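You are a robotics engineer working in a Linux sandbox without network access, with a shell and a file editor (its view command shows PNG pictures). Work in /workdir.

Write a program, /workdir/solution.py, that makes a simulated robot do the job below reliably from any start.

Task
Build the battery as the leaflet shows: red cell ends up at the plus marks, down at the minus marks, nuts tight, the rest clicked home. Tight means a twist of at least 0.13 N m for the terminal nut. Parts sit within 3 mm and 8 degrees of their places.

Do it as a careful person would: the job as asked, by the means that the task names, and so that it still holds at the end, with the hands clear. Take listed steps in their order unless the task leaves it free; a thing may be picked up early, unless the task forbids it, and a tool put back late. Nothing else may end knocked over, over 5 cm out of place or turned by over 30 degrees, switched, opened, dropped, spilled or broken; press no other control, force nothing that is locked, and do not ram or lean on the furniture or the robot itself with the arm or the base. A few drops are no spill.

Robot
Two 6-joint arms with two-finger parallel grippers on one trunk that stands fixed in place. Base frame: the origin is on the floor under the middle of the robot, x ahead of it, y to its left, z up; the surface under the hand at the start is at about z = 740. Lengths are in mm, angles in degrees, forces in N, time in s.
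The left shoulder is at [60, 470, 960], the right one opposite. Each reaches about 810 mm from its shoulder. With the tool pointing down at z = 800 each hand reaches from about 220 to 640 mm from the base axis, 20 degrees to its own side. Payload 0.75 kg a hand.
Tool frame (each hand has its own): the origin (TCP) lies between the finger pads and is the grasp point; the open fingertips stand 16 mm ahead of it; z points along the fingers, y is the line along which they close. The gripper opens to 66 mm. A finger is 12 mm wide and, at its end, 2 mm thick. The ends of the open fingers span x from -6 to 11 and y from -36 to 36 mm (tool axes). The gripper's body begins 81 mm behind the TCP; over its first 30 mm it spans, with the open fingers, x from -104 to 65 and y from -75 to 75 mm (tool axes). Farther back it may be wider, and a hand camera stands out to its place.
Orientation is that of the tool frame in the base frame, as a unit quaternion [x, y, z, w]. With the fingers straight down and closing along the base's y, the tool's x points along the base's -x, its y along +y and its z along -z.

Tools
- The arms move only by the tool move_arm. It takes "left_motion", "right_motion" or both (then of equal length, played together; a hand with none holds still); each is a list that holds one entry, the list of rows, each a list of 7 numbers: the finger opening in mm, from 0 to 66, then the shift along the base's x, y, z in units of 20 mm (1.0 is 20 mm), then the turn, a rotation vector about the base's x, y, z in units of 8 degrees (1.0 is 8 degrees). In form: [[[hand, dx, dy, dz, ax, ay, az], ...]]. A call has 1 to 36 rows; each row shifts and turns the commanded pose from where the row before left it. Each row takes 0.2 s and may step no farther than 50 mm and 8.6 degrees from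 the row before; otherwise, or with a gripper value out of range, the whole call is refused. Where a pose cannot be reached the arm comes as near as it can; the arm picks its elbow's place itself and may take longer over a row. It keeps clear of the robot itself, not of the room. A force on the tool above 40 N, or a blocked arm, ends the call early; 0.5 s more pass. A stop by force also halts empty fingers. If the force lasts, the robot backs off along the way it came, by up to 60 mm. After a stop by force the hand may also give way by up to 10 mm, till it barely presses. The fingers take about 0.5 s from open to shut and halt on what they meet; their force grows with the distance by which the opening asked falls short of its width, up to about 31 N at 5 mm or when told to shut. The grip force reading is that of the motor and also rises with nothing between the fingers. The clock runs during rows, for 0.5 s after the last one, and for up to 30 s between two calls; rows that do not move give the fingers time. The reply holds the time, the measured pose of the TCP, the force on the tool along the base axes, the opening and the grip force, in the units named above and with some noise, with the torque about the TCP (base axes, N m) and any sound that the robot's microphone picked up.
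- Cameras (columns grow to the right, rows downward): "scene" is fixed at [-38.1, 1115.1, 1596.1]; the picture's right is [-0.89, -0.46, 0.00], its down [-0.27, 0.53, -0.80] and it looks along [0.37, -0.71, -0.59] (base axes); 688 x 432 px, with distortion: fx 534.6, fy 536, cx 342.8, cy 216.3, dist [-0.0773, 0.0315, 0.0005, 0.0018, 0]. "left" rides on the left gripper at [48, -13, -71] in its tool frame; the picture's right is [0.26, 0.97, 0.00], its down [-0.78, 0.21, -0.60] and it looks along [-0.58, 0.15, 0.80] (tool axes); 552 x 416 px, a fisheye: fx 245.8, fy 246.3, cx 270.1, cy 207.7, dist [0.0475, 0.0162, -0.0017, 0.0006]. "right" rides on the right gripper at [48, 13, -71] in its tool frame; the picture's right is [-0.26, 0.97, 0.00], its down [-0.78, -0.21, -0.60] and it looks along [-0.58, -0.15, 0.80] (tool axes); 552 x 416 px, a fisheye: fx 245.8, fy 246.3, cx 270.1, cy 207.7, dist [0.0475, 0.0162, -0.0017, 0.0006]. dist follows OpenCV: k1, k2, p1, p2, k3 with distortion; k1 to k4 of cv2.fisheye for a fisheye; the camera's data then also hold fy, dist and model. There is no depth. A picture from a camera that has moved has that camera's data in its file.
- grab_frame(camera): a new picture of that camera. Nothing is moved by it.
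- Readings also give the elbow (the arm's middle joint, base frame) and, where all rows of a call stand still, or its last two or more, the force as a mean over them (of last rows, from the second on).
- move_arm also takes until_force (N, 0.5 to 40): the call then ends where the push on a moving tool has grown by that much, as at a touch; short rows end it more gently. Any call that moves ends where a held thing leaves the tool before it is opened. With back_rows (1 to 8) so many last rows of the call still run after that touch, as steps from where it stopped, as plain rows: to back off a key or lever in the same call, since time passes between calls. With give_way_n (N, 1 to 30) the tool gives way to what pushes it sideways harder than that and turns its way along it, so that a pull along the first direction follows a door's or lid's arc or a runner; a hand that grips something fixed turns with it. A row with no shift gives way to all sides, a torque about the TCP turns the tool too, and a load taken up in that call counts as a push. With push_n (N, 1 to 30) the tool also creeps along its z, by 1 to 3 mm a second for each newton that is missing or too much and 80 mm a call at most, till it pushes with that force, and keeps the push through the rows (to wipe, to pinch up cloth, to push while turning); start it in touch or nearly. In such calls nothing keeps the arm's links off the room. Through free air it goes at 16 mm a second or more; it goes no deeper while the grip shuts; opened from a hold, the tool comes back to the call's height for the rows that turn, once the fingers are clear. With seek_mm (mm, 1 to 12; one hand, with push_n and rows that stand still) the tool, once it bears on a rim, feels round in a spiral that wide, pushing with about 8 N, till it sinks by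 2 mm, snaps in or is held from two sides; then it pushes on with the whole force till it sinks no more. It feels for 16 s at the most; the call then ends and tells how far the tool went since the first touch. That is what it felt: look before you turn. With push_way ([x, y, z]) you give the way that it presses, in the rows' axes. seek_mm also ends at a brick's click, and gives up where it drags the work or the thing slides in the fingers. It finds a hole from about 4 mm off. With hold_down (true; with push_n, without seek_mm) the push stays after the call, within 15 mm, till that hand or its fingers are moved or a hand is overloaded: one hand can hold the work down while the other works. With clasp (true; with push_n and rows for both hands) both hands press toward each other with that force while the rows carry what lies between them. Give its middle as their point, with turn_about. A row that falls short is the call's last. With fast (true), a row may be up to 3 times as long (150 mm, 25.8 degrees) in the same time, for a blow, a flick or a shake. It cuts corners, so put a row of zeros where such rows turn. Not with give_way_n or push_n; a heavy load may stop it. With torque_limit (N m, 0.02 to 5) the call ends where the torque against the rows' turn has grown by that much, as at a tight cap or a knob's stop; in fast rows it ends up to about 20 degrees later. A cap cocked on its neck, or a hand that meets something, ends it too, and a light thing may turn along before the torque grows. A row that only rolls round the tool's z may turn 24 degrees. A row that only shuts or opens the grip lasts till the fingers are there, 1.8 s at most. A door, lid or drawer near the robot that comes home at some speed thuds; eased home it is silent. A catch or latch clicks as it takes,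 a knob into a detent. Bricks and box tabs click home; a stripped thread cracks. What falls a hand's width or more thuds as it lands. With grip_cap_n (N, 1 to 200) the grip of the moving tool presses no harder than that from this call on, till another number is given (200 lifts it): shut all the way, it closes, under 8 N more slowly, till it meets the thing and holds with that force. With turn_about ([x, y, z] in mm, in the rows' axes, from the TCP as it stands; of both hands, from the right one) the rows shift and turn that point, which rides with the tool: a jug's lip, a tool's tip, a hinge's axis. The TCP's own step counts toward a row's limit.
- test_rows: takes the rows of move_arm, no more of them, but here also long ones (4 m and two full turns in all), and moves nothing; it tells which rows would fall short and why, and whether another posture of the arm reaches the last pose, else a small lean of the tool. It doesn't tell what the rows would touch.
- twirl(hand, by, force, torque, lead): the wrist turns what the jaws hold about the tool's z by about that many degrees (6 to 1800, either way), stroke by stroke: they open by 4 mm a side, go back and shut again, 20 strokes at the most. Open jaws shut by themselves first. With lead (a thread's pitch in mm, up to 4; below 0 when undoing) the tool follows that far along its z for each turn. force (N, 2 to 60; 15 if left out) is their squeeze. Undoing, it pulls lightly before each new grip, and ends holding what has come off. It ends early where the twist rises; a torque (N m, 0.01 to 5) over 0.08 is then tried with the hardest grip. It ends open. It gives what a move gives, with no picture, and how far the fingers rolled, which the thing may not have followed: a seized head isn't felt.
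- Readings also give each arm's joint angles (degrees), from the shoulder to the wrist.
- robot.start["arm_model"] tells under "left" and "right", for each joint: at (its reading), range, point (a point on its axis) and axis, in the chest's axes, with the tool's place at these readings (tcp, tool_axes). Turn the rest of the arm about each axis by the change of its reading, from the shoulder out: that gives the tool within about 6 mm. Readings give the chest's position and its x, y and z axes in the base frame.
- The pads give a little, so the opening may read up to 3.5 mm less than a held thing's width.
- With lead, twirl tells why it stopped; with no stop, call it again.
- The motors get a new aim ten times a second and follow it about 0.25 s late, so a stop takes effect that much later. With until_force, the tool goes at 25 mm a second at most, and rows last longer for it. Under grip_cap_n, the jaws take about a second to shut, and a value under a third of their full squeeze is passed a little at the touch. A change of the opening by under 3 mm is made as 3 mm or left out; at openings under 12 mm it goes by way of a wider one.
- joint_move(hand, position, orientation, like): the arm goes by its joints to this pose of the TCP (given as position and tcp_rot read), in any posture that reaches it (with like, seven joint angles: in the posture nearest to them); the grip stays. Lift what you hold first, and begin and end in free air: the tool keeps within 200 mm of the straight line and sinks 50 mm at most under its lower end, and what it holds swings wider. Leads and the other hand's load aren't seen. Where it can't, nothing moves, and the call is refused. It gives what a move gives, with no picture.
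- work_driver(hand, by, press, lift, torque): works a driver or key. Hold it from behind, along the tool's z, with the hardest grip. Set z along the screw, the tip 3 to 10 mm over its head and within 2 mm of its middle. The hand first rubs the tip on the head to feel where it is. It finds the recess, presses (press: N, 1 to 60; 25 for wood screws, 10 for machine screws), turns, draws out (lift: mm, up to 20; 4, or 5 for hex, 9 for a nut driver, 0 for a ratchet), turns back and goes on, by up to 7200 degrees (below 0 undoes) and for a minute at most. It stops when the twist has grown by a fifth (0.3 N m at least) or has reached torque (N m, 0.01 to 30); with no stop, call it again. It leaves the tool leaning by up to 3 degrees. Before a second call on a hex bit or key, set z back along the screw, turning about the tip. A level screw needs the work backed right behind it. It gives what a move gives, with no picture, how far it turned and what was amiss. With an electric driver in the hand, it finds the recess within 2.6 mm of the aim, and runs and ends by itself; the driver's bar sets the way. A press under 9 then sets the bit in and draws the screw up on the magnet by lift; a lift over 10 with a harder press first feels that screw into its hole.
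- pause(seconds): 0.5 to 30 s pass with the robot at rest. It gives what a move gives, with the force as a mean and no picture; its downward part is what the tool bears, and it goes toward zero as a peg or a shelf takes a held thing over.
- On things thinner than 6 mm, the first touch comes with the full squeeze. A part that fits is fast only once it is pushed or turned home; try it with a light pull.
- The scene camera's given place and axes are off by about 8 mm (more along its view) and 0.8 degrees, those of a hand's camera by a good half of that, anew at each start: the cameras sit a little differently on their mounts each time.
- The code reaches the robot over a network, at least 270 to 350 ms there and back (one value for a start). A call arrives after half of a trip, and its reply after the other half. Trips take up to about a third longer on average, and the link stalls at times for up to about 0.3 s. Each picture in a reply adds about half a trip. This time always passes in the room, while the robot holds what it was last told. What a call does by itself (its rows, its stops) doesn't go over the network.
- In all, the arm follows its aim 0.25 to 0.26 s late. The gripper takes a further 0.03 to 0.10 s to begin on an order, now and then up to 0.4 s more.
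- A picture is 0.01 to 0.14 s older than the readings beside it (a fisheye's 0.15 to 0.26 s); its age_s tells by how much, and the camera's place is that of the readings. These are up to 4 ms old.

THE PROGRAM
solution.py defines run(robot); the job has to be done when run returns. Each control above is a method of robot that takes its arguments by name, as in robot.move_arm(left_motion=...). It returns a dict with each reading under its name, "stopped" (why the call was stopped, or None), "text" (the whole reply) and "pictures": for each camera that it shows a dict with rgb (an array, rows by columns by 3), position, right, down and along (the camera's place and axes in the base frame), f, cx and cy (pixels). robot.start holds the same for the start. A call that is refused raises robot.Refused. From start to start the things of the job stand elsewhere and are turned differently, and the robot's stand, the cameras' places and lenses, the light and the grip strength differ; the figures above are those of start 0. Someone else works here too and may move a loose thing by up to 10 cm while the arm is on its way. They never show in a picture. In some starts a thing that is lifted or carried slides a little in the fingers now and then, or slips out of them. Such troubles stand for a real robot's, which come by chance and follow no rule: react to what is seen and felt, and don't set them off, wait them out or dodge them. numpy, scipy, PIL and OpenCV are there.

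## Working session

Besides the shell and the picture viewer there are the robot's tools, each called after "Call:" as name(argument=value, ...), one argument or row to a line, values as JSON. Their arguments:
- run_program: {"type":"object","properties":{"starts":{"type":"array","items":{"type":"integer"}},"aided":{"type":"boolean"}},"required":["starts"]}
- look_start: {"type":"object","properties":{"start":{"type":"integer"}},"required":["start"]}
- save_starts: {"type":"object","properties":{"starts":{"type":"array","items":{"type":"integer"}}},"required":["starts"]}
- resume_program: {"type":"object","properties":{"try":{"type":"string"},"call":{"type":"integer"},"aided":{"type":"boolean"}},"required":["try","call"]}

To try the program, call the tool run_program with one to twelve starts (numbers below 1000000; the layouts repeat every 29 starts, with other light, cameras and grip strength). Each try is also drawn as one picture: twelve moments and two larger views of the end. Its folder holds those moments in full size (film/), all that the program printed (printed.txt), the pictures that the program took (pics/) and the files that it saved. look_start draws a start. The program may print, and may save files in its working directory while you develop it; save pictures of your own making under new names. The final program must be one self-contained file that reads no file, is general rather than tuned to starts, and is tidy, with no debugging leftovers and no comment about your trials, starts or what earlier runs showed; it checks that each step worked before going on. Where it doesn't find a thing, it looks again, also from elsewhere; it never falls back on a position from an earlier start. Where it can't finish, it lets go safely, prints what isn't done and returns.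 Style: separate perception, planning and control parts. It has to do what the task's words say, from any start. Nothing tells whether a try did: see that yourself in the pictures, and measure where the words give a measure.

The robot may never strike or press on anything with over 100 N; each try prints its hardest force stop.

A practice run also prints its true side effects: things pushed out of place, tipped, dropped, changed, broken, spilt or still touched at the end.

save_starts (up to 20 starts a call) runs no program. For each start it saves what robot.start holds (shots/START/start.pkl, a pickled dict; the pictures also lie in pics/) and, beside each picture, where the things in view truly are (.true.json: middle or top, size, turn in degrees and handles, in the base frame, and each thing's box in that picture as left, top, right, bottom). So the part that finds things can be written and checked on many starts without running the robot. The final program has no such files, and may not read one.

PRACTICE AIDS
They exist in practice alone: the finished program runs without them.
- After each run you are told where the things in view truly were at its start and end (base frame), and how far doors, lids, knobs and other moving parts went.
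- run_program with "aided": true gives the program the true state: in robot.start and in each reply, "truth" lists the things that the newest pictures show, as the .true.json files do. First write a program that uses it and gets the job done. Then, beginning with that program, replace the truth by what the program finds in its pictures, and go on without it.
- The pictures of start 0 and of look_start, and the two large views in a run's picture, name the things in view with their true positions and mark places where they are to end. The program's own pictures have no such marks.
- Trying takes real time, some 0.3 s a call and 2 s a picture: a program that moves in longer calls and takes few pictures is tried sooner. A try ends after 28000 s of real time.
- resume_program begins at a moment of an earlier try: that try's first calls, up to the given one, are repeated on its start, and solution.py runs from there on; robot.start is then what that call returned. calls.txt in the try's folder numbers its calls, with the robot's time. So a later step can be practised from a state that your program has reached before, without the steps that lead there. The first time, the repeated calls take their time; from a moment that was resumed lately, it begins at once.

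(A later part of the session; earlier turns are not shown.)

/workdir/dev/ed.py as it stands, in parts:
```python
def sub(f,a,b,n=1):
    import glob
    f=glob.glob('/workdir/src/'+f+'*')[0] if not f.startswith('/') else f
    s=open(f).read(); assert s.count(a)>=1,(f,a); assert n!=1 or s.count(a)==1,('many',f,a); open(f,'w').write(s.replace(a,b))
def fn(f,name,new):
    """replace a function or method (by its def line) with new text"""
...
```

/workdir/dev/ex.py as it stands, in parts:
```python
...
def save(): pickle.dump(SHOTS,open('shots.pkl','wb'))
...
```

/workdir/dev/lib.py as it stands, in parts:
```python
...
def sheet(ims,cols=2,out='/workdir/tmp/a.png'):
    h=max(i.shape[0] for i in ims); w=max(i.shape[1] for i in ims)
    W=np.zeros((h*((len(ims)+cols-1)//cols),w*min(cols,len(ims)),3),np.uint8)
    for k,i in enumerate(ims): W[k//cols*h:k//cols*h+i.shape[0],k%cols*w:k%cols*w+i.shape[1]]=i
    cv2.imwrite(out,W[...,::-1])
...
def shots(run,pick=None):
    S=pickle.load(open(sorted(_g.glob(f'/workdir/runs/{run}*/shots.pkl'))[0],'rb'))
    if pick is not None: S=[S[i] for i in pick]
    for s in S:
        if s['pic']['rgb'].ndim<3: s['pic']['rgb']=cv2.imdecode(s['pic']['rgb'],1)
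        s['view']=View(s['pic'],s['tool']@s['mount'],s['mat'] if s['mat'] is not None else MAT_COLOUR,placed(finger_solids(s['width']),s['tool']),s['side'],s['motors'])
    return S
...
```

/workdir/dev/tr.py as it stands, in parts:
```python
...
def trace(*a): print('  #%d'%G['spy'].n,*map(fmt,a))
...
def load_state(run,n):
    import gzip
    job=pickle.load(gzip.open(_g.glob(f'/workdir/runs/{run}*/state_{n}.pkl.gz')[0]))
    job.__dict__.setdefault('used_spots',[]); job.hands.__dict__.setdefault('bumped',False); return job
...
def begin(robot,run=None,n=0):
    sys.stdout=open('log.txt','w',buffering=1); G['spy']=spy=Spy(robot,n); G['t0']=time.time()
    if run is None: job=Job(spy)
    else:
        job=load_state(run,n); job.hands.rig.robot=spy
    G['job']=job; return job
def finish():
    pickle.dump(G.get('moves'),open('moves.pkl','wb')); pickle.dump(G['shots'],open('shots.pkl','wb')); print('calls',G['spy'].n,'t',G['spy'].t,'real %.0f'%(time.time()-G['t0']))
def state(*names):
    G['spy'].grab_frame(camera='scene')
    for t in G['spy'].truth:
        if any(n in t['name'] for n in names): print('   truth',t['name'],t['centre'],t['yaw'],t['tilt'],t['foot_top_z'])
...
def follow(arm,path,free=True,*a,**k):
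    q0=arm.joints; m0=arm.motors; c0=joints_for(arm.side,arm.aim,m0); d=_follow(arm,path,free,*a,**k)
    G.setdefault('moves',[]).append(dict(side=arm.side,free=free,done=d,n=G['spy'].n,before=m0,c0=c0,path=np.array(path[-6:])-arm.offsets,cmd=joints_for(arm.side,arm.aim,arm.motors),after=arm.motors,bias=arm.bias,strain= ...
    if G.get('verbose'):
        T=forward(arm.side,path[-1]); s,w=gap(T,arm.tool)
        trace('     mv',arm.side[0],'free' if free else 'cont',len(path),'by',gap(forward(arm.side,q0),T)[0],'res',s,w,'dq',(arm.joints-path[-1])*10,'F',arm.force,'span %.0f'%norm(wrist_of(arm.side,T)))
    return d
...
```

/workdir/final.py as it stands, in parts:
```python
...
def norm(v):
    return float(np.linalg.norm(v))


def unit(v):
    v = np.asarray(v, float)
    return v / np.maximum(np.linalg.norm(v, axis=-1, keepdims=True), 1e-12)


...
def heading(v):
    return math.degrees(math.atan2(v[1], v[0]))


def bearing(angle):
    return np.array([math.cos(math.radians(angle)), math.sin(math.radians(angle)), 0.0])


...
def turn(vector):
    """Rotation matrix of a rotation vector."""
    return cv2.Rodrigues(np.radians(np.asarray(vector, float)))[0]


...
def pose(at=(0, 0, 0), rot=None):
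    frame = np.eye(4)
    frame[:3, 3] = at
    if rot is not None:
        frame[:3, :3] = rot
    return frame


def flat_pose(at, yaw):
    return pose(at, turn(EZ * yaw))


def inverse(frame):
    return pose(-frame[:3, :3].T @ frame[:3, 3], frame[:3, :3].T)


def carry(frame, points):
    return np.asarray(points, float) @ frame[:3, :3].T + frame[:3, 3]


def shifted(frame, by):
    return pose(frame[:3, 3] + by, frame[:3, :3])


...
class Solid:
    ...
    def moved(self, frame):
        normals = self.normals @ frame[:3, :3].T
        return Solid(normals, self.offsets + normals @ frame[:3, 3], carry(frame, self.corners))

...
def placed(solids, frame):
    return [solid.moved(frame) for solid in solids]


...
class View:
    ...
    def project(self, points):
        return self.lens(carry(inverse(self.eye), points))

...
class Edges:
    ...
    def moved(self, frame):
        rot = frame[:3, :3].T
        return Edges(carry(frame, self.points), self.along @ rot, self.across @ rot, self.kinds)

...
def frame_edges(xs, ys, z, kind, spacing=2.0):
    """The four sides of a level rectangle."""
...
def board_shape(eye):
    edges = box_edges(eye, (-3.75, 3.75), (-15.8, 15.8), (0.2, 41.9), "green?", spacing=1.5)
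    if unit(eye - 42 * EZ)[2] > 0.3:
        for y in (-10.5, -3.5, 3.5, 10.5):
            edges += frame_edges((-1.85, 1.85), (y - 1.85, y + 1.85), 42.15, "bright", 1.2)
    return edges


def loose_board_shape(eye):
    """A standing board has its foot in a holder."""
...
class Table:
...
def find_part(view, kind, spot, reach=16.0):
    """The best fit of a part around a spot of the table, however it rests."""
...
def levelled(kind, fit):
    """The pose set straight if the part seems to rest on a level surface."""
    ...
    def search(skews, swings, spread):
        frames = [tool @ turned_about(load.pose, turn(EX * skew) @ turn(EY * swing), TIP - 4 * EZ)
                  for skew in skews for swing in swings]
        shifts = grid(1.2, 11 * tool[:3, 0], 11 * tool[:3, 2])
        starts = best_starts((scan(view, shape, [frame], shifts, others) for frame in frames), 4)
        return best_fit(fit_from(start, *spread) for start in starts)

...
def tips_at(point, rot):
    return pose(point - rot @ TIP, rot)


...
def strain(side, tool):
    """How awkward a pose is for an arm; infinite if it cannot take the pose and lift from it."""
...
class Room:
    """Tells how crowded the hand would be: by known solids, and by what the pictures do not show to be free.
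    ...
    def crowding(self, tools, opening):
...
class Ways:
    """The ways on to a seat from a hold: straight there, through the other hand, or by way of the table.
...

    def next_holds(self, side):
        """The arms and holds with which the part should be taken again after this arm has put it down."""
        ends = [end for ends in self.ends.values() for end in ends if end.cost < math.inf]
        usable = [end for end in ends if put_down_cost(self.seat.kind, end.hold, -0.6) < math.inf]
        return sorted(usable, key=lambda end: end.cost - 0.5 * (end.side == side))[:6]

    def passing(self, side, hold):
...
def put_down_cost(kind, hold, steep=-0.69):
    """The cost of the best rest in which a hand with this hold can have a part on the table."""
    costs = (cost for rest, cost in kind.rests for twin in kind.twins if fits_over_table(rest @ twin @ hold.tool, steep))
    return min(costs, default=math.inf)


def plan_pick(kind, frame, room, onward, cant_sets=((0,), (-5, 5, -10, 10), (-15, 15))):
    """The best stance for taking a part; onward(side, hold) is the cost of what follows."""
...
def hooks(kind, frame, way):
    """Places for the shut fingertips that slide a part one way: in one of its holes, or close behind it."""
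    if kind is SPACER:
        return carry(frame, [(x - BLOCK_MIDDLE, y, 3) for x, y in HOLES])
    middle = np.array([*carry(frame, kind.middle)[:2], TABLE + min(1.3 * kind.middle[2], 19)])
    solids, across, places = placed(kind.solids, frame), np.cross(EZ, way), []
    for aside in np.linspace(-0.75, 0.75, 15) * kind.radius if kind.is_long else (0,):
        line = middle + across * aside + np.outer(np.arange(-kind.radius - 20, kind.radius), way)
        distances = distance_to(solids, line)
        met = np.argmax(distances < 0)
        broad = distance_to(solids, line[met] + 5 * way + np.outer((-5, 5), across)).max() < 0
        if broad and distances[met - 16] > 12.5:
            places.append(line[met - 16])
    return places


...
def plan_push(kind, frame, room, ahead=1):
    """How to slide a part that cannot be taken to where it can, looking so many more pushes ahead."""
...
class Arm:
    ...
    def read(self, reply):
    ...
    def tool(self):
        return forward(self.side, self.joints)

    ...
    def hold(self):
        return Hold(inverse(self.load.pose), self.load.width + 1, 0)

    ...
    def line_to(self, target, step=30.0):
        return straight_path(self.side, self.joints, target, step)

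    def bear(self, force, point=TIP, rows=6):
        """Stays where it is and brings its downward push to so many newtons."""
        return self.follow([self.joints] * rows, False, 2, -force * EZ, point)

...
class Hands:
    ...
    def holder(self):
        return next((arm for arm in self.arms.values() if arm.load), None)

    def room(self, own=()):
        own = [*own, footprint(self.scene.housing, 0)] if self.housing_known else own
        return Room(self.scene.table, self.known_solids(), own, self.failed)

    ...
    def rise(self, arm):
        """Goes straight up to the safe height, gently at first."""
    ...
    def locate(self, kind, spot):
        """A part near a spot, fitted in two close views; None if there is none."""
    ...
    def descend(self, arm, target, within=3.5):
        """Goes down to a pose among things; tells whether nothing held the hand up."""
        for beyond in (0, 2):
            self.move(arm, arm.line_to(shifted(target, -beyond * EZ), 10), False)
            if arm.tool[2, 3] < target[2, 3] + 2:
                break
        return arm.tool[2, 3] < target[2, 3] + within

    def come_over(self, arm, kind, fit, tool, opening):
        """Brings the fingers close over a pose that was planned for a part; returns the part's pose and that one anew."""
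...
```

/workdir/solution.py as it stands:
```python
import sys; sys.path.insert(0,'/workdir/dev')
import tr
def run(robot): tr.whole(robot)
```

```bash
cd /workdir/dev; cat > t_chip.py <<'EOF'
from lib import *
import tr
run='048_start99'; idx=[266,267,271,272,315,316,333,269]
S=pickle.load(open(f'/workdir/runs/{run}/shots.pkl','rb')); ims=[]
for i,s in zip(idx,shots(run,idx)):
    f=[f for f in s['fits'] if f[1]=='board'][0]; v=s['view']; F=f[2]
    e=carry(inverse(F),v.eye[:3,3]); x=3.75*np.sign(e[0])
    ys=np.arange(-20,20,0.125); zs=np.arange(46,-4,-0.125)
    P=np.stack([np.full((len(zs),len(ys)),x),*np.meshgrid(ys,zs)],-1)
    px=v.project(carry(F,P.reshape(-1,3))).reshape(len(zs),len(ys),2).astype(np.float32)
    im=cv2.remap(v.rgb,px[...,0],px[...,1],cv2.INTER_LINEAR).astype(np.uint8)
    g=im.astype(float)[...,1]; m=((g<0.5*(np.median(g[150:250,120:200])+g[60:340,60:260].min()))&(abs(P[...,1])<14)&(P[...,2]>3)&(P[...,2]<39)).astype(np.uint8)
    n,l,st,c=cv2.connectedComponentsWithStats(m)
    print(i,[(np.round([ys[a],ys[a+w-1],zs[b+h-1],zs[b]],1).tolist()) for a,b,w,h,s_ in st[1:] if s_>500])
    ims.append(im)
sheet(ims,4)
EOF
python t_chip.py
```

```text
266 [[-10.8, -3.1, 22.8, 32.5], [3.1, 10.6, 22.9, 32.5]]
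267 [[-10.8, -3.0, 22.4, 32.0], [3.2, 10.9, 22.4, 31.8]]
271 [[-10.9, -3.2, 9.5, 19.1], [3.0, 10.8, 9.5, 19.1]]
272 [[-10.8, -3.0, 10.1, 19.9], [3.1, 11.0, 10.2, 20.0]]
315 [[-10.6, -3.1, 9.5, 19.1], [3.0, 10.8, 9.6, 19.2]]
316 [[3.1, 11.0, 10.1, 20.1], [-10.9, -3.0, 10.1, 20.0]]
333 [[-10.9, -3.1, 10.2, 19.9], [3.2, 10.9, 10.4, 20.0]]
269 [[-11.0, -3.0, 21.8, 31.9], [3.1, 11.2, 21.8, 31.8]]
```

```bash
cd /workdir/dev; cat > /tmp/e.py <<'EOF'
from ed import *
fn('30_parts','loose_board_shape','''def loose_board_shape(eye):
    """A standing board has its foot in a holder. A lying one shows two chips, which are nearer to its top."""
    edges, face = board_shape(eye), unit(eye - 21 * EZ)[0]
    edges.kinds = np.where(edges.kinds == "green?", "green", edges.kinds)
    if unit(eye - 42 * EZ)[2] > 0.3:
        edges.kinds = np.where(edges.points[:, 2] > 36, edges.kinds, "any")
        edges = edges[edges.points[:, 2] > 20]
    for y in (-7, 7) if abs(face) > 0.6 else ():
        chip = frame_edges((22.4, 32.1), (y - 3.9, y + 3.9), math.copysign(3.9, -face), "hole", 1.5)
        edges += chip.moved(pose(rot=turn(-EY * 90)))
    return edges
''')
EOF
cat ed.py; PYTHONPATH=. python /tmp/e.py; cat > t_chip2.py <<'EOF'
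from lib import *
import tr
run='048_start99'; idx=[261,262,263,266,267,268,271,272,273,288,289,293,294,295,310,311,315,316,317,332,333,334]
S=pickle.load(open(f'/workdir/runs/{run}/shots.pkl','rb')); ims=[]
for i,s in zip(idx,shots(run,idx)):
    f=[f for f in s['fits'] if f[1]=='board'][0]; v=s['view']; F=f[2]
    fit=find_part(v,BOARD,carry(F,BOARD.middle)+[3,-4,0])
    t=[t for t in s['truth'] if 'board' in t['name']][0]
    print(i,f[0],'%.2f'%f[3],'-> %.2f %d'%(fit.support,fit.found),'top dir',np.round(fit.pose[:3,2],2),'was',np.round(F[:3,2],2),np.round(carry(fit.pose,BOARD.middle)-t['centre'],1))
job=tr.load_state(run,1093); seat=SEATS[15]
w=Ways(seat,job.scene.housing,job.hands.room())
for side in SIDES:
    for e in w.ends[side]:
        if e.cost<math.inf: print(side,'%.1f'%e.cost,e.hold.width,np.round(e.hold.tool[:3,2],2),np.round(e.hold.tool[:3,0],2),put_down_cost(BOARD,e.hold,-0.6),put_down_cost(BOARD,e.hold))
print([(e.side,e.hold.width,np.round(e.hold.tool[:3,2],2)) for e in w.next_holds('right')])
EOF
python t_chip2.py
```

```text
def sub(f,a,b,n=1):
    import glob
    f=glob.glob('/workdir/src/'+f+'*')[0] if not f.startswith('/') else f
    s=open(f).read(); assert s.count(a)>=1,(f,a); assert n!=1 or s.count(a)==1,('many',f,a); open(f,'w').write(s.replace(a,b))
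def fn(f,name,new):
    """replace a function or method (by its def line) with new text"""
    import glob,re
    f=glob.glob('/workdir/src/'+f+'*')[0]; L=open(f).read().split('\n')
    i=[k for k,l in enumerate(L) if re.match(r'\s*(def|class) %s\b'%name,l)]; assert len(i)==1,(name,i); i=i[0]
    ind=len(L[i])-len(L[i].lstrip()); j=i+1
    while j<len(L) and (not L[j].strip() or len(L[j])-len(L[j].lstrip())>ind): j+=1
    while not L[j-1].strip(): j-=1
    open(f,'w').write('\n'.join(L[:i]+new.strip('\n').split('\n')+L[j:]))
261 look 0.99 -> 0.76 61 top dir [-0.01 -0.    1.  ] was [-0.   -0.02  1.  ] [-4.7  0.9  1.6]
262 again 0.90 -> 0.91 74 top dir [-0.   -0.01  1.  ] was [-0.   -0.01  1.  ] [2.6 0.8 0.1]
263 hover 0.96 -> 0.99 80 top dir [-0.02 -0.    1.  ] was [-0.01 -0.02  1.  ] [ 3.7 -0.3  3.1]
266 look 0.77 -> 0.84 118 top dir [ 0.17 -0.99 -0.01] was [ 0.17 -0.99  0.01] [2.9 0.5 3.6]
267 again 0.81 -> 0.88 123 top dir [ 0.17 -0.99  0.01] was [ 0.17 -0.99  0.01] [1.6 0.5 0.8]
268 hover 0.86 -> 0.90 110 top dir [ 0.18 -0.98 -0.02] was [ 0.17 -0.98 -0.  ] [ 2.3 -0.6  2.3]
271 look 0.81 -> 0.88 123 top dir [-0.49 -0.87 -0.02] was [ 0.5   0.87 -0.01] [2.2 1.6 2.4]
272 again 0.82 -> 0.88 123 top dir [-0.49 -0.87  0.01] was [ 0.49  0.87 -0.  ] [2.6 0.8 1.6]
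273 hover 0.00 -> 1.00 78 top dir [-0.49 -0.87 -0.02] was [ 0.49  0.87 -0.  ] [ 3.4 -0.1  1.5]
288 look 0.80 -> 0.87 122 top dir [-0.49 -0.87 -0.02] was [-0.49 -0.87  0.  ] [1.7 0.1 2.1]
289 again 0.83 -> 0.88 123 top dir [-0.49 -0.87  0.01] was [-0.49 -0.87  0.  ] [3.4 2.3 3.1]
293 look 0.80 -> 0.88 123 top dir [-0.5  -0.87 -0.02] was [ 0.5   0.86 -0.01] [ 2.  -0.7  2. ]
294 again 0.81 -> 0.88 122 top dir [-0.5  -0.87  0.01] was [0.5  0.87 0.  ] [2.9 0.  1.7]
295 hover 0.00 -> 1.00 78 top dir [-0.5  -0.87 -0.02] was [0.5  0.87 0.  ] [ 3.8 -0.5  1.3]
310 look 0.81 -> 0.87 122 top dir [-0.5  -0.87 -0.02] was [-0.5  -0.87 -0.  ] [ 1.8 -0.7  2.1]
311 again 0.82 -> 0.88 122 top dir [-0.5  -0.87  0.01] was [-0.5  -0.87  0.  ] [2.8 0.2 2. ]
315 look 0.80 -> 0.87 122 top dir [-0.49 -0.87 -0.02] was [ 0.49  0.87 -0.  ] [ 1.7 -1.1  1.8]
316 again 1.00 -> 0.99 137 top dir [-0.5  -0.86 -0.  ] was [0.5  0.87 0.03] [2.  1.7 1.7]
317 hover 0.00 -> 1.00 77 top dir [-0.5  -0.87 -0.02] was [0.5  0.87 0.03] [ 4.  -0.7  1.1]
332 look 0.82 -> 0.89 125 top dir [-0.5  -0.87 -0.01] was [ 0.5   0.87 -0.01] [ 2.  -0.9  1.7]
333 again 0.82 -> 0.88 123 top dir [-0.5  -0.87  0.01] was [ 0.5   0.87 -0.01] [3.4 1.3 1.5]
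334 hover 0.54 -> 1.00 78 top dir [-0.5  -0.87 -0.02] was [ 0.5   0.87 -0.01] [ 4.2 -0.3  1.1]
left 0.8 7.8 [ 0.  0. -1.] [-0.  1.  0.] 20 20
left 1.3 32 [ 0.  0. -1.] [-1.  0.  0.] 20 20
left 1.9 7.8 [ 0.    0.17 -0.98] [-0.    0.98  0.17] 20 20
left 1.9 7.8 [ 0.   -0.17 -0.98] [-0.    0.98 -0.17] 20 20
left 2.5 32 [ 0.26  0.   -0.97] [-0.97  0.   -0.26] 20 20
left 2.6 32 [-0.26  0.   -0.97] [-0.97  0.    0.26] 20 20
left 2.7 7.8 [ 0.   -0.34 -0.94] [-0.    0.94 -0.34] 20 20
left 3.5 7.8 [ 0.    0.34 -0.94] [-0.    0.94  0.34] 20 20
left 3.7 32 [-0.5   0.   -0.87] [-0.87  0.    0.5 ] 20 20
left 3.8 32 [ 0.5   0.   -0.87] [-0.87  0.   -0.5 ] 20 20
left 4.5 7.8 [ 0.   -0.5  -0.87] [-0.    0.87 -0.5 ] 20 20
left 4.8 32 [-0.71  0.   -0.71] [-0.71  0.    0.71] 0 0
left 5.1 32 [ 0.71  0.   -0.71] [-0.71  0.   -0.71] 20 20
left 5.7 7.8 [ 0.    0.5  -0.87] [-0.    0.87  0.5 ] 20 20
left 6.2 7.8 [ 0.   -0.64 -0.77] [-0.    0.77 -0.64] 20 20
[('left', 7.8, array([ 0.,  0., -1.])), ('left', 32, array([ 0.,  0., -1.])), ('left', 7.8, array([ 0.  ,  0.17, -0.98])), ('left', 7.8, array([ 0.  , -0.17, -0.98])), ('left', 32, array([ 0.26,  0.  , -0.97])), ('left', 32, array([-0.26,  0.  , -0.97]))]
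```

```bash
cd /workdir/dev; cat > /tmp/e.py <<'EOF'
from ed import *
fn('50_planning','next_holds','''    def next_holds(self, side):
        """The arms and holds with which the part should be taken again after this arm has put it down."""
        costs = [(end.cost + put_down_cost(self.seat.kind, end.hold, -0.6) - 0.5 * (end.side == side), end)
                 for ends in self.ends.values() for end in ends]
        return [end for cost, end in sorted(costs, key=lambda option: option[0])[:6] if cost < math.inf]
''')
sub('50_planning','if broad and distances[met - 16] > 12.5:','if kind is DISC or broad and distances[met - 16] > 12.5:')
EOF
PYTHONPATH=. python /tmp/e.py; cat > t_far.py <<'EOF'
from lib import *
import tr
class Free:
    def free(s,p): return np.ones(len(p),bool)
room=Room(Free(),[])
for kind in (DISC,NUT,CAP,FUSE,SPACER,COVER):
  for x,y in [(600,0),(615,0),(633,-2),(650,0),(670,0),(690,-60),(720,-150),(760,-260)]:
    out=[]
    for yaw in ((0,) if kind.is_round else (0,45,90,135)):
        frame=flat_pose((x,y,TABLE),yaw)@kind.rests[0][0]; t=time.time()
        r=Room(Free(),[],placed(kind.solids,frame)); st=plan_pick(kind,frame,r,lambda *_:0)
        if st.cost<math.inf: out.append('pick %.0f'%st.cost); continue
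        p=plan_push(kind,frame,r)
        out.append('PUSH %.0f %s'%(p.cost,np.round(carry(p.frames[-1],kind.middle)[:2]-[x,y])) if p.side else 'NONE')
    print(kind.name,x,y,'d %.0f'%norm([x-60,470-abs(y)]),out,flush=True)
EOF
timeout 550 python t_far.py
```

```text
disc 600 0 d 716 ['pick 4']
disc 615 0 d 727 ['pick 5']
disc 633 -2 d 740 ['NONE']
disc 650 0 d 754 ['NONE']
disc 670 0 d 770 ['NONE']
disc 690 -60 d 752 ['NONE']
disc 720 -150 d 733 ['NONE']
disc 760 -260 d 731 ['pick 14']
nut 600 0 d 716 ['pick 4']
nut 615 0 d 727 ['pick 8']
nut 633 -2 d 740 ['NONE']
nut 650 0 d 754 ['NONE']
nut 670 0 d 770 ['NONE']
nut 690 -60 d 752 ['NONE']
nut 720 -150 d 733 ['NONE']
nut 760 -260 d 731 ['NONE']
cap 600 0 d 716 ['pick 9', 'pick 4', 'pick 10', 'pick 4']
cap 615 0 d 727 ['NONE', 'pick 5', 'PUSH 17 [ 50. -87.]', 'pick 5']
cap 633 -2 d 740 ['NONE', 'NONE', 'NONE', 'NONE']
cap 650 0 d 754 ['NONE', 'NONE', 'NONE', 'NONE']
cap 670 0 d 770 ['NONE', 'NONE', 'NONE', 'NONE']
cap 690 -60 d 752 ['NONE', 'NONE', 'NONE', 'NONE']
cap 720 -150 d 733 ['NONE', 'NONE', 'NONE', 'NONE']
cap 760 -260 d 731 ['pick 16', 'pick 20', 'pick 16', 'pick 20']
fuse 600 0 d 716 ['PUSH 9 [-43.  25.]', 'PUSH 9 [-21. -21.]', 'PUSH 9 [-61. -35.]', 'pick 4']
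fuse 615 0 d 727 ['NONE', 'PUSH 11 [-21. -21.]', 'NONE', 'pick 5']
fuse 633 -2 d 740 ['NONE', 'NONE', 'NONE', 'NONE']
fuse 650 0 d 754 ['NONE', 'NONE', 'NONE', 'NONE']
fuse 670 0 d 770 ['NONE', 'NONE', 'NONE', 'NONE']
fuse 690 -60 d 752 ['NONE', 'NONE', 'NONE', 'NONE']
fuse 720 -150 d 733 ['NONE', 'NONE', 'NONE', 'NONE']
fuse 760 -260 d 731 ['NONE', 'NONE', 'NONE', 'NONE']
spacer 600 0 d 716 ['pick 8', 'pick 4', 'PUSH 6 [-20.  -5.]', 'pick 4']
spacer 615 0 d 727 ['PUSH 6 [-18. -19.]', 'pick 5', 'PUSH 7 [-20.  -5.]', 'pick 5']
spacer 633 -2 d 740 ['PUSH 7 [-18. -19.]', 'pick 5', 'PUSH 7 [-34. -28.]', 'pick 5']
spacer 650 0 d 754 ['PUSH 9 [-44.  22.]', 'pick 7', 'PUSH 9 [-34.  -6.]', 'pick 7']
spacer 670 0 d 770 ['PUSH 10 [-28.  34.]', 'PUSH 10 [-23. -18.]', 'NONE', 'PUSH 10 [-23.  18.]']
spacer 690 -60 d 752 ['PUSH 8 [-18. -19.]', 'pick 6', 'PUSH 9 [-34.  -6.]', 'NONE']
spacer 720 -150 d 733 ['pick 6', 'pick 6', 'PUSH 9 [-49. -37.]', 'PUSH 7 [-37. -31.]']
spacer 760 -260 d 731 ['pick 7', 'pick 12', 'PUSH 17 [-48.  -4.]', 'PUSH 11 [-29. -20.]']
cover 600 0 d 716 ['pick 6', 'pick 4', 'pick 8', 'pick 4']
cover 615 0 d 727 ['pick 7', 'pick 4', 'pick 9', 'pick 4']
cover 633 -2 d 740 ['pick 8', 'pick 5', 'PUSH 11 [ -0. -37.]', 'pick 5']
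cover 650 0 d 754 ['PUSH 9 [ -6. -14.]', 'pick 5', 'PUSH 14 [-3. 41.]', 'pick 5']
cover 670 0 d 770 ['PUSH 12 [ -6. -14.]', 'pick 7', 'NONE', 'pick 7']
cover 690 -60 d 752 ['pick 8', 'pick 5', 'PUSH 48 [-3. 41.]', 'PUSH 64 [ 24. -15.]']
cover 720 -150 d 733 ['pick 5', 'pick 5', 'PUSH 29 [ 3. 52.]', 'PUSH 37 [-31.  59.]']
cover 760 -260 d 731 ['pick 6', 'pick 11', 'PUSH 48 [13. 73.]', 'PUSH 37 [ 39. -34.]']
```

```bash
cd /workdir; cat src/60_arm_control.py src/25_hand.py; grep -n "LONGEST_SPAN\|^TOOL\|WRIST" src/15_arm.py
```

```text
# ======================================================================================
# CONTROL 1: the arms
# ======================================================================================

ROW_SHIFT, ROW_TURN, MOST_ROWS = 20.0, 8.0, 36
JOINT_STIFFNESS = np.array([0.75, 4.6, 4.0, 1.4, 0.65, 0.18])  # N m a degree

Load = collections.namedtuple("Load", "kind pose width")


def give_of(side, q):
    """How far each joint's command lies from its reading at rest (sag), and the friction around that."""
    load = max(0.0, (norm(arm_frames(side, q)[1][3, :2] - SHOULDER[side][:2]) - 110) / 285)
    return np.array([0, -load, -0.38, 0, -0.1, 0]), np.array([0.24, 0.2 + 0.34 * load, 0.36, 0.12, 0.1, 0.16])


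def strain_for(side, q, force, point):
    """How far each joint's command must lie beyond the joint for a point of the tool to exert a force."""
    tool, points, axes = arm_frames(side, q)
    return np.cross(axes, carry(tool, point) - points) @ force / 1000 / JOINT_STIFFNESS


class Trouble(Exception):
    """A step did not work."""


class Arm:
    """One arm. Poses given to it and taken from it are true ones: the motors' offsets are allowed for.

    Each joint rests short of its command by its sag and, against the way it last went, by its friction.
    The commanded pose (aim) is adrift after a call that was stopped or that moved the hand by itself.
    """

    def __init__(self, rig, side):
        self.rig, self.side = rig, side
        self.mount, self.mat = nominal_mount(side), None
        self.offsets, self.bias, self.strain = np.zeros(6), np.zeros(6), np.zeros(6)
        self.opening, self.load, self.parked, self.adrift = OPEN, None, False, True
        self.read(rig.reply)
        self.aim = self.reading

    def read(self, reply):
        def value(name):
            return np.array(reply[f"{self.side}_{name}"], float)

        self.reading = pose(value("position"), Rotation.from_quat(value("tcp_rot")).as_matrix())
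        flip = -SIGN[self.side]
        self.told = value("joint angles")
        told = self.told[[0, 1, 3, 4, 5, 6]] * [flip, 1, 1, flip, 1, flip]
        solved = joints_for(self.side, self.reading, told)
        self.motors = told if np.abs(solved - told).max() > 1.5 else solved
        self.width = float(value("grip_width"))
        self.force = value("mean force" if f"{self.side}_mean force" in reply else "force")
        self.moment = value("moment")

    @property
    def joints(self):
        return self.motors + self.offsets

    @property
    def tool(self):
        return forward(self.side, self.joints)

    @property
    def outline(self):
        """Points of the hand and its load, in the tool's frame."""
        points = hand_points(round(self.width))
        return np.vstack([points, carry(self.load.pose, self.load.kind.corners)]) if self.load else points

    @property
    def hold(self):
        return Hold(inverse(self.load.pose), self.load.width + 1, 0)

    def load_solids(self):
        return placed(self.load.kind.solids, self.tool @ self.load.pose) if self.load else []

    def lead(self):
        """By how much each joint's command lies beyond its reading, less the sag and the strain."""
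        commanded = joints_for(self.side, self.aim, self.motors)
        return commanded - self.motors - give_of(self.side, self.joints)[0] - self.bias - self.strain

    def commands(self, path, exact, strain):
        """Commanded poses that make the joints follow a path in spite of sag and friction.

        The motors ignore a very short last step, so an exact path ends with a swing of the
        command that stays within the shoulder's friction.
        """
        last, aims = self.joints, []
        way = np.clip(self.lead() / give_of(self.side, last)[1], -1, 1)
        for q, extra in zip(path, np.linspace(self.strain, strain, len(path) + 1)[1:]):
            moving = np.abs(q - last) > 0.05
            way, last = np.where(moving, np.sign(q - last), way), np.where(moving, q, last)
            sag, friction = give_of(self.side, q)
            aims.append(q - self.offsets + sag + self.bias + way * friction + extra)
        if exact:
            aims.insert(-1, aims[-1] - np.eye(6)[1] * math.copysign(2 * friction[1], way[1]))
            aims.insert(-2, aims[-1])
        return [forward(self.side, q) for q in aims]

    def rows(self, poses, still):
        """Rows through these poses. The robot rounds each shift to 0.1 mm, so they are rounded beforehand."""
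        rows, last = [], self.aim
        for frame in poses:
            shift, spin = gap(last, frame)
            count = max(1, math.ceil(norm(shift) / 49), math.ceil(norm(spin) / 8.5))
            steps = np.diff(np.round(np.linspace(last[:3, 3], frame[:3, 3], count + 1), 1), axis=0)
            rows += [[self.opening, *(step / ROW_SHIFT), *(spin / count / ROW_TURN)] for step in steps]
            last = frame
        return np.array(rows + [[self.opening] + [0] * 6] * still, float)

    def lose_aim(self):
        self.aim, self.strain, self.adrift = self.reading, np.zeros(6), True

    def send(self, poses, still=0, **options):
        """Plays the commanded poses; tells whether they all ran."""
        rows = self.rows(poses, still)
        calls = math.ceil(len(rows) / MOST_ROWS)
        for part in np.array_split(rows, calls):
            reply = self.rig.call("move_arm", **{f"{self.side}_motion": [part.tolist()]}, **options)
            if reply["stopped"] or "out of reach" in reply["text"]:
                self.lose_aim()
                return False
        self.aim = poses[-1] if poses else self.aim
        return True

    def follow(self, path, free=True, still=0, force=(0, 0, 0), point=TIP, **options):
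        """Goes along a joint path, by its end exerting a force. In free air it learns from where it comes to rest."""
        strain = strain_for(self.side, path[-1], np.array(force, float), point)
        aims = self.commands(path, free, strain)
        self.strain, self.parked = strain, False
        done = self.send(aims, still, **options)
        if done and free and not self.adrift:
            lead, friction = self.lead(), give_of(self.side, self.joints)[1]
            self.bias = np.clip(self.bias + lead - np.clip(lead, -friction, friction), -1, 1)
        return done

    def line_to(self, target, step=30.0):
        return straight_path(self.side, self.joints, target, step)

    def bear(self, force, point=TIP, rows=6):
        """Stays where it is and brings its downward push to so many newtons."""
        return self.follow([self.joints] * rows, False, 2, -force * EZ, point)

    def settle(self, target, within=0.7, point=TIP, way=-EZ, tries=3):
        """Goes straight to a pose in free air, and puts a point of the tool exactly on its line along way."""
        across = np.eye(3) - 0.8 * np.outer(way, way)
        for _ in range(tries):
            tool = self.tool
            off, spin = carry(target, point) - carry(tool, point), gap(tool, target)[1]
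            if norm(across @ off) < within and norm(spin) < 0.3 + within:
                break
            if not self.follow(self.line_to(target, 20)):
                raise Trouble(f"the {self.side} hand was stopped")

    def grip(self, opening):
        self.opening = float(np.clip(opening, 0, OPEN))
        self.send([], 1)
        return self.width

    def look(self, blinds=True):
        picture = self.rig.robot.grab_frame(camera=self.side)["pictures"][self.side]
        mat = mat_colour(picture["rgb"])
        if mat is not None:
            self.mat = mat if self.mat is None else 0.7 * self.mat + 0.3 * mat
        tool = self.tool
        return View(picture, tool @ self.mount, MAT_COLOUR if self.mat is None else self.mat,
                    placed(finger_solids(self.width), tool) if blinds else (), self.side, self.motors)

    def sync(self):
        """Makes the commanded pose a known one again; the hand must be in free air."""
        frame = within_reach(self.side, forward(self.side, self.motors + give_of(self.side, self.joints)[0]))
        self.rig.call("joint_move", hand=self.side, position=frame[:3, 3].tolist(),
                      orientation=Rotation.from_matrix(frame[:3, :3]).as_quat().tolist(), like=self.told.tolist())
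        self.aim, self.adrift = frame, False

    def find_camera(self):
        shots = []
        for opening in (22, 45, OPEN):
            self.opening = opening
            self.send([], 3)
            shots.append((self.look(), self.width))
        mount = find_mount(self.side, shots)
        if mount is not None:
            self.mount = mount
        return mount is not None


class Rig:
    """The robot with its two arms, its last reply and whether a part has been heard to click home."""

    def __init__(self, robot):
        self.robot, self.reply, self.clicked = robot, robot.start, False
        self.arms = {side: Arm(self, side) for side in SIDES}

    def call(self, name, **arguments):
        try:
            self.reply = getattr(self.robot, name)(**arguments)
        except self.robot.Refused as refusal:
            raise Trouble(f"the robot refused: {refusal}") from refusal
        self.clicked |= bool(re.search(r"heard:.*(click|snap)", self.reply["text"]))
        for arm in self.arms.values():
            arm.read(self.reply)
        return self.reply


# ======================================================================================
# PERCEPTION 2: the gripper and where its camera sits
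# ======================================================================================

OPEN = 66.0
TIP = np.array([3.7, 0.0, 16.0])

# Corners of one finger in the tool frame: x, distance outward from the gripping face, z
FINGER_BLADE = [(-1.2, 0, 16), (8.6, 0, 16), (-1.2, 2.3, 16), (8.6, 2.3, 16), (17, 4, -25), (17, 20, -25),
                (-16, 20, -25), (-26, 6.5, -52), (-26, 28, -52)]
FINGER_ROOT = [(17, 4, -25), (17, 20, -25), (27, 5, -42), (27, 27, -42), (27, 7, -55), (27, 28, -55),
               (-26, 6.5, -52), (-26, 28, -52), (-20, 8, -81), (20, 8, -81), (-20, 34, -81), (20, 34, -81)]
# The finger rail, the two cameras and the wrist, as spans in x, y and z
HAND_BOXES = [((-25, 25), (-75, 75), (-111, -81)), ((-104, -25), (-22, 22), (-125, -81)),
              ((20, 65), (-30, 30), (-95, -62)), ((-35, 35), (-40, 40), (-215, -111))]
HAND_BODY = [Solid.box(*spans) for spans in HAND_BOXES]
BODY_CORNERS = np.vstack([solid.corners for solid in HAND_BODY])


def nominal_mount(side):
    """The camera's pose in the tool frame, as the robot reports it."""
    s = SIGN[side]
    u, _, v = np.linalg.svd([[0.256 * s, -0.7757, -0.5769], [0.9667, 0.2055 * s, 0.1528 * s], [0, -0.5968, 0.8024]])
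    return pose([48.0, -12.8 * s, -70.9], u @ v)


@functools.cache
def one_finger(sign):
    return [Solid.hull([(x, sign * out, z) for x, out, z in part]) for part in (FINGER_BLADE, FINGER_ROOT)]


def finger_solids(width):
    return [solid for sign in (-1, 1) for solid in placed(one_finger(sign), pose(sign * width / 2 * EY))]


@functools.cache
def hand_points(width):
    """Points all over the fingers and on the front and sides of the hand's body."""
    points = []
    for sign, back in itertools.product((-1, 1), (0, 5, 11, 19, 29, 41, 55, 68)):
        xs = (-1.2 - 0.365 * back, 8.6 + 0.2 * back + 0.4 * max(back - 41, 0) * (back < 60) + 5 * (back > 60))
        inner, outer = 0.1 * back, min(2.3 + 0.43 * back, 28)
        points += [(x, sign * (width / 2 + out), 16 - back) for out in (inner, outer)
                   for x in np.linspace(*xs, 3 + back // 25)]
    for xs, ys, zs in HAND_BOXES:
        front = itertools.product(*(np.linspace(*span, 2 + int(span[1] - span[0]) // 20) for span in (xs, ys)))
        points += [(x, y, zs[1]) for x, y in front] + list(itertools.product(xs, ys, (zs[0], sum(zs) / 2)))
    return np.array(points, float)


def finger_shape(width):
    edges = Edges()
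    for s in (-1, 1):
        y = s * width / 2
        edges += line_edges([-1.15, y, 16], [-23.4, y + s * 6.2, -45], [-1, -0.5 * s, 0], "dark", 3)
        edges += line_edges([0, y, 16], [7.5, y, 16], [0, -0.5 * s, 1], "dark", 1)
        edges += line_edges([8.62, y + s * 2.25, 16], [16.82, y + s * 19.96, -25], [1, 0.3 * s, 0.3], "dark", 2.3)
    return lambda eye: edges


def find_mount(side, shots):
    """The camera's true pose in the tool frame, from (view, opening) pairs of the empty hand; None on failure."""
    sights = [(view, finger_shape(width)) for view, width in shots]
    for view, _ in sights:
        view.eye, view.blinds = nominal_mount(side), []
    shifts = grid(1.5, 12 * EX, 10 * EY, 15 * EZ)
    fits = [fit_pose(sights, scan(view, shape, [pose()], shifts)[1], [6, 6, 6, 0.4, 0.4, 0.4], pose(), (10, 6, 3, 2))
            for view, shape in sights]
    best = max(fits, key=lambda fit: fit.support)
    return inverse(best.pose) @ nominal_mount(side) if best.good(0.6) else None


8:LONGEST_SPAN = 601.0
45:    excess = norm(wrist[:2]) - math.sqrt(LONGEST_SPAN**2 - wrist[2]**2)
```

```bash
cd /workdir; cat > dev/t_moved.py <<'EOF'
import glob,re,numpy as np
n=0
for d in sorted(glob.glob('/workdir/runs/0[34]*_start*')):
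    try: L=open(d+'/log.txt').read().split('\n')
    except: continue
    if not any('checkpoint' in l and 'ready' in l for l in L): continue
    n+=1
    for i,l in enumerate(L):
        if l.startswith('!!') and 'no longer' in l:
            m=[x for x in L[max(i-6,0):i] if x.startswith('** ')]
            if m:
                c=np.array(re.search(r'\[(.*)\]',m[-1]).group(1).split(),float)
                print(d[-12:],m[-1][3:70],'d %.0f'%np.hypot(c[0]-60,470-abs(c[1])))
print(n)
EOF
python dev/t_moved.py
```

```text
s/036_start0 #578 moved copper contact disc [ 552. -293.  746.] -60.0 0 d 523
/036_start10 #85 moved battery cover [377. 123. 755.] 56.0 0 d 470
s/036_start3 #481 moved cell spacer [684. 292. 746.] -160.0 0 d 649
s/036_start4 #546 moved copper contact disc [ 564. -396.  746.] -78.0 0 d 509
s/036_start8 #834 moved battery cover [548. -73. 755.] 115.0 0 d 629
/039_start13 #64 moved terminal nut [417.  52. 747.] -43.0 0 d 550
/039_start17 #551 moved cell spacer [371.  93. 746.] -1.0 0 d 489
/039_start20 #564 moved terminal nut [472. -39. 750.] 159.0 90 d 596
/039_start21 #469 moved cell spacer [ 343. -528.  746.] -96.0 0 d 289
/039_start22 #563 moved copper contact disc [ 533. -249.  746.] 134.0 0 d 522
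/044_start64 #612 moved copper contact disc [ 448. -122.  746.] 179.0 0 d 521
/044_start67 #685 moved copper contact disc [519. -73. 746.] 16.0 0 d 607
/044_start86 #581 moved copper contact disc [ 594. -422.  746.] 40.0 0 d 536
048_start100 #508 moved copper contact disc [631.  -7. 746.] 107.0 0 d 735
048_start105 #689 moved copper contact disc [ 519. -102.  759.] -46.0 0 d 588
64
```

```bash
cd /workdir; cat > dev/x_drag.py <<'EOF'
from tr import *
import tr
def go(robot):
    job=begin(robot,'048_start100',577); hands=job.hands
    try:
        kind=DISC
        fit=hands.locate(kind,np.array([632,-3,745.])); frame=levelled(kind,fit)
        side='right'; arm=job.arms[side]; mid=carry(frame,kind.middle)
        way=-bearing(heading(mid-SHOULDER[side]))
        place=np.array([*(mid+17*way)[:2],TABLE+2])
        rot=turn(EZ*heading(-way))@turn(-EY*49)@DOWN
        opts=[tips_at(place,rot@turn(EZ*r)) for r in (0,90,-90,180)]
        room=hands.room(placed(kind.solids,frame))
        print([(strain(side,t),room.crowding([t],0)) for t in opts])
        tool=min(opts,key=lambda t:strain(side,t)+min(room.crowding([t],0)[0],50))
        frame,start=hands.come_over(arm,kind,fit,tool,0)
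        state('disc')
        down=hands.descend(arm,start,1.5); trace('down',down,gap(start,arm.tool)[0],arm.force)
        arm.bear(5,rows=3); trace('bear',gap(start,arm.tool)[0],arm.force); state('disc')
        for k in range(3):
            path=[arm.joints]*2+arm.line_to(shifted(arm.tool,20*way),5)
            arm.follow(path,False,2,-5*EZ); trace('drag',gap(start,arm.tool)[0],arm.force); state('disc')
        arm.bear(0,rows=2); hands.rise(arm); state('disc')
    except Exception: traceback.print_exc(file=sys.stdout)
    finally: finish()
EOF
printf "import sys; sys.path.insert(0,'/workdir/dev')\nimport x_drag\ndef run(robot): x_drag.go(robot)\n" > solution.py; cat runs/048_start100/calls.txt | sed -n 575,580p
```

```text
575 1139.2 s move_arm
576 1141.2 s move_arm
577 1141.5 s grab_frame
578 1142.8 s joint_move
579 1148.4 s move_arm
580 1148.7 s grab_frame
```

Call:
resume_program(
  try="048_start100",
  call=577,
  aided=true,
)

```text
start 100: the program ran to its end; ended at 1192 s after 24 calls; force stops 0; side effects: none; picture: runs/049_start100/film.png
truly, at the start (base frame, mm): battery housing middle [487.0, 151.0, 786.0], turned -15.0 degrees; battery cell middle [260.0, 407.0, 775.0], turned -127.0 degrees; battery cell middle [336.0, 426.0, 775.0], turned -75.0 degrees; battery cell middle [354.0, 383.0, 775.0], turned 25.0 degrees; battery cell middle [341.0, 207.0, 775.0], turned 156.0 degrees; battery cell middle [455.0, 518.0, 775.0], turned -70.0 degrees; battery cell middle [496.0, 400.0, 779.0], turned -90.0 degrees; battery cell middle [496.0, 350.0, 779.0], turned -90.0 degrees; battery cell middle [485.0, 244.0, 775.0], turned 91.0 degrees; cell spacer middle [603.0, 419.0, 758.0], turned 129.0 degrees; copper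 contact disc middle [686.0, -263.0, 746.0], turned 156.0 degrees; copper contact disc middle [597.0, 52.0, 746.0], turned 113.0 degrees; terminal nut middle [361.0, -29.0, 747.0], turned -62.0 degrees; terminal nut middle [393.0, -74.0, 747.0], turned 52.0 degrees; battery cover middle [427.0, -308.0, 755.0], turned 174.0 degrees; balance board middle [535.0, -176.0, 762.0], turned -80.0 degrees
truly, at the end (base frame, mm): battery housing middle [279.0, -30.0, 786.0], turned -81.0 degrees; battery cell middle [258.0, 17.0, 779.0], turned -161.0 degrees; battery cell middle [267.0, -37.0, 779.0], turned 144.0 degrees; battery cell middle [283.0, 21.0, 779.0], turned 88.0 degrees; battery cell middle [292.0, -32.0, 779.0], turned -57.0 degrees; battery cell middle [288.0, -8.0, 779.0], turned 161.0 degrees; battery cell middle [262.0, -12.0, 779.0], turned -141.0 degrees; battery cell middle [279.0, 46.0, 779.0], turned 145.0 degrees; battery cell middle [254.0, 42.0, 779.0], turned 55.0 degrees; cell spacer middle [273.0, 5.0, 810.0], turned 99.0 degrees; copper contact disc middle [269.0, 31.0, 819.0], turned 174.0 degrees; copper contact disc middle [631.0, -7.0, 746.0], turned 107.0 degrees; terminal nut middle [361.0, -29.0, 747.0], turned -62.0 degrees; terminal nut middle [393.0, -74.0, 747.0], turned 52.0 degrees; battery cover middle [427.0, -308.0, 755.0], turned 174.0 degrees; balance board middle [535.0, -176.0, 762.0], turned -80.0 degrees
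```

```bash
cd /workdir; cat runs/049_start100/log.txt
```

```text
  #579 look disc s0 sup 1.00 58 [632.2 -3.0 747.9] err [1.2 4.0 1.9] tilt 1/0 
  #583 again disc s1 sup 1.00 58 [633.6 -2.2 747.0] err [2.6 4.8 1.0] tilt 1/0 
[(np.float64(3.0961635545891015), array([7.49])), (np.float64(3.4340916695940154), array([3.72])), (np.float64(3.4340916695940154), array([3.72])), (inf, array([inf]))]
  #586 hover disc s2 sup 0.98 40 [632.7 -3.0 748.5] err [1.7 4.0 2.5] tilt 1/0 
   truth copper contact disc [269.0, 31.0, 819.0] 174.0 0 [814.0, 825.0]
   truth copper contact disc [631.0, -7.0, 746.0] 107.0 0 [740.0, 751.0]
  #590 down False [3.4 3.8 11.7] [-2.6 -2.1 11.7]
  #591 bear [2.4 4.2 10.7] [0.9 0.1 8.9]
   truth copper contact disc [269.0, 31.0, 819.0] 174.0 0 [814.0, 825.0]
   truth copper contact disc [631.0, -7.0, 746.0] 107.0 0 [740.0, 751.0]
  #593 drag [-13.7 -7.8 9.5] [8.6 7.4 1.8]
   truth copper contact disc [269.0, 31.0, 819.0] 174.0 0 [814.0, 825.0]
   truth copper contact disc [631.0, -7.0, 746.0] 107.0 0 [740.0, 751.0]
  #595 drag [-30.2 -19.4 8.3] [8.4 6.0 1.3]
   truth copper contact disc [269.0, 31.0, 819.0] 174.0 0 [814.0, 825.0]
   truth copper contact disc [631.0, -7.0, 746.0] 107.0 0 [740.0, 751.0]
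  #597 drag [-44.7 -31.1 7.3] [6.5 1.9 1.1]
   truth copper contact disc [269.0, 31.0, 819.0] 174.0 0 [814.0, 825.0]
   truth copper contact disc [631.0, -7.0, 746.0] 107.0 0 [740.0, 751.0]
   truth copper contact disc [269.0, 31.0, 819.0] 174.0 0 [814.0, 825.0]
   truth copper contact disc [631.0, -7.0, 746.0] 107.0 0 [740.0, 751.0]
calls 601 t 1191.3 real 33
```

```bash
cd /workdir; ls runs/049_start100/ runs/049_start100/film runs/049_start100/pics | head -60; tail -25 runs/049_start100/calls.txt
```

```text
runs/049_start100/:
calls.txt
film
film.png
log.txt
moves.pkl
pics
printed.txt
shots.pkl
solution.py

runs/049_start100/film:
00_0s.png
01_51s.png
02_92s.png
03_162s.png
04_270s.png
05_382s.png
06_587s.png
07_767s.png
08_944s.png
09_1169s.png
10_1180s.png
11_1192s.png

runs/049_start100/pics:
634_right.json
634_right.png
636_right.json
636_right.png
640_right.json
640_right.png
644_right.json
644_right.png
646_scene.json
646_scene.png
650_scene.json
650_scene.png
652_scene.json
652_scene.png
654_scene.json
654_scene.png
656_scene.json
656_scene.png
659_scene.json
659_scene.png
577 1141.5 s grab_frame
578 1147.0 s move_arm
579 1147.3 s grab_frame
580 1149.0 s move_arm
581 1154.0 s move_arm
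582 1158.8 s move_arm
583 1159.1 s grab_frame
584 1164.4 s move_arm
585 1169.5 s move_arm
586 1169.8 s grab_frame
587 1171.3 s move_arm
588 1171.7 s grab_frame
589 1173.4 s move_arm
590 1175.0 s move_arm
591 1176.8 s move_arm
592 1177.1 s grab_frame
593 1180.0 s move_arm
594 1180.3 s grab_frame
595 1183.3 s move_arm
596 1183.5 s grab_frame
597 1186.5 s move_arm
598 1186.8 s grab_frame
599 1188.5 s move_arm
600 1191.3 s move_arm
601 1191.6 s grab_frame
```

```bash
cd /workdir; python -c "
from PIL import Image
ims=[Image.open('runs/049_start100/pics/%s_scene.png'%n).crop((150,20,450,240)).resize((750,550),Image.LANCZOS) for n in (646,650)]
o=Image.new('RGB',(1500,550)); [o.paste(i,(750*k,0)) for k,i in enumerate(ims)]; o.save('tmp/a.png')"
```

```text
(no output)
```

View /workdir/tmp/a.png

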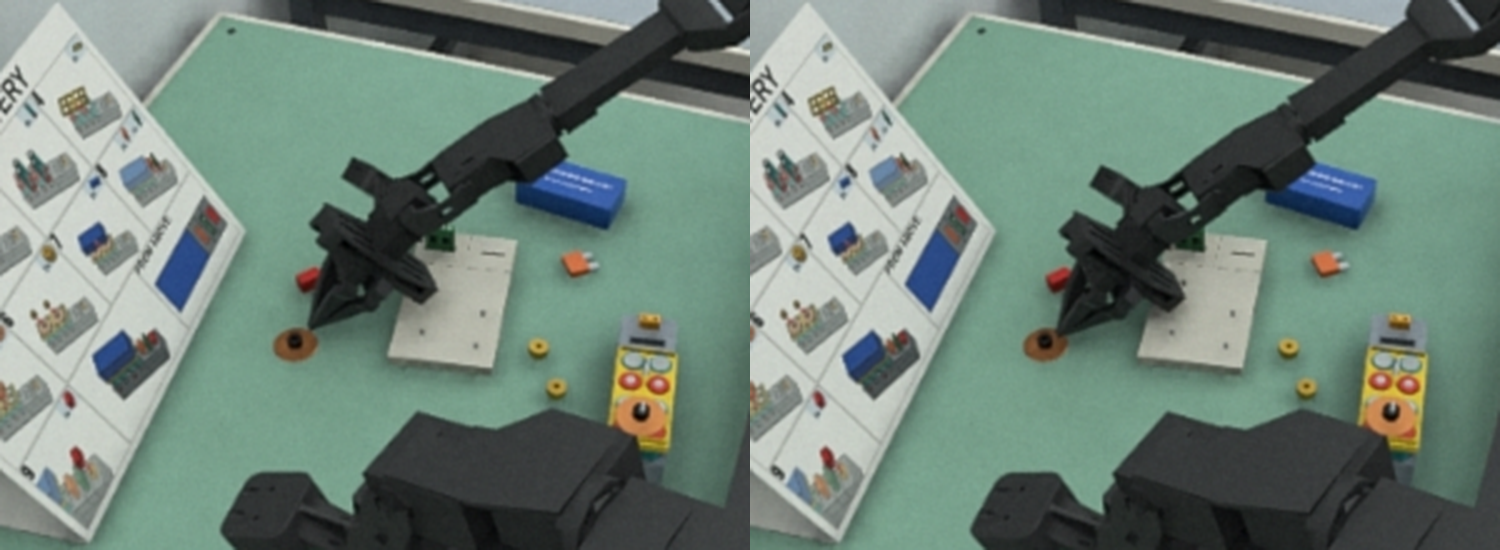

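```bash
cd /workdir; sed -i "s/side='right'; arm/side='left'; arm/" dev/x_drag.py
```

```text
(no output)
```

Call:
resume_program(
  try="048_start100",
  call=577,
  aided=true,
)

```text
start 100: the program ran to its end; ended at 1197 s after 25 calls; force stops 0; side effects: none; picture: runs/050_start100/film.png
truly, at the start (base frame, mm): battery housing middle [487.0, 151.0, 786.0], turned -15.0 degrees; battery cell middle [260.0, 407.0, 775.0], turned -127.0 degrees; battery cell middle [336.0, 426.0, 775.0], turned -75.0 degrees; battery cell middle [354.0, 383.0, 775.0], turned 25.0 degrees; battery cell middle [341.0, 207.0, 775.0], turned 156.0 degrees; battery cell middle [455.0, 518.0, 775.0], turned -70.0 degrees; battery cell middle [496.0, 400.0, 779.0], turned -90.0 degrees; battery cell middle [496.0, 350.0, 779.0], turned -90.0 degrees; battery cell middle [485.0, 244.0, 775.0], turned 91.0 degrees; cell spacer middle [603.0, 419.0, 758.0], turned 129.0 degrees; copper contact disc middle [686.0, -263.0, 746.0], turned 156.0 degrees; copper contact disc middle [597.0, 52.0, 746.0], turned 113.0 degrees; terminal nut middle [361.0, -29.0, 747.0], turned -62.0 degrees; terminal nut middle [393.0, -74.0, 747.0], turned 52.0 degrees; battery cover middle [427.0, -308.0, 755.0], turned 174.0 degrees; balance board middle [535.0, -176.0, 762.0], turned -80.0 degrees
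truly, at the end (base frame, mm): battery housing middle [279.0, -30.0, 786.0], turned -81.0 degrees; copper contact disc middle [631.0, -7.0, 746.0], turned 107.0 degrees; terminal nut middle [361.0, -29.0, 747.0], turned -62.0 degrees; terminal nut middle [393.0, -74.0, 747.0], turned 52.0 degrees; battery cover middle [427.0, -308.0, 755.0], turned 174.0 degrees; balance board middle [535.0, -176.0, 762.0], turned -80.0 degrees; blade fuse middle [388.0, -212.0, 744.0], turned -140.0 degrees; socket cap middle [651.0, -91.0, 748.0], turned 144.0 degrees; fittings holder middle [496.0, -114.0, 750.0], turned -80.0 degrees; battery leaflet middle [825.0, 77.0, 873.0], turned -84.0 degrees; spacer rest middle [590.0, 355.0, 746.0], turned -90.0 degrees; cell holder middle [469.0, 375.0, 749.0], turned -90.0 degrees
```

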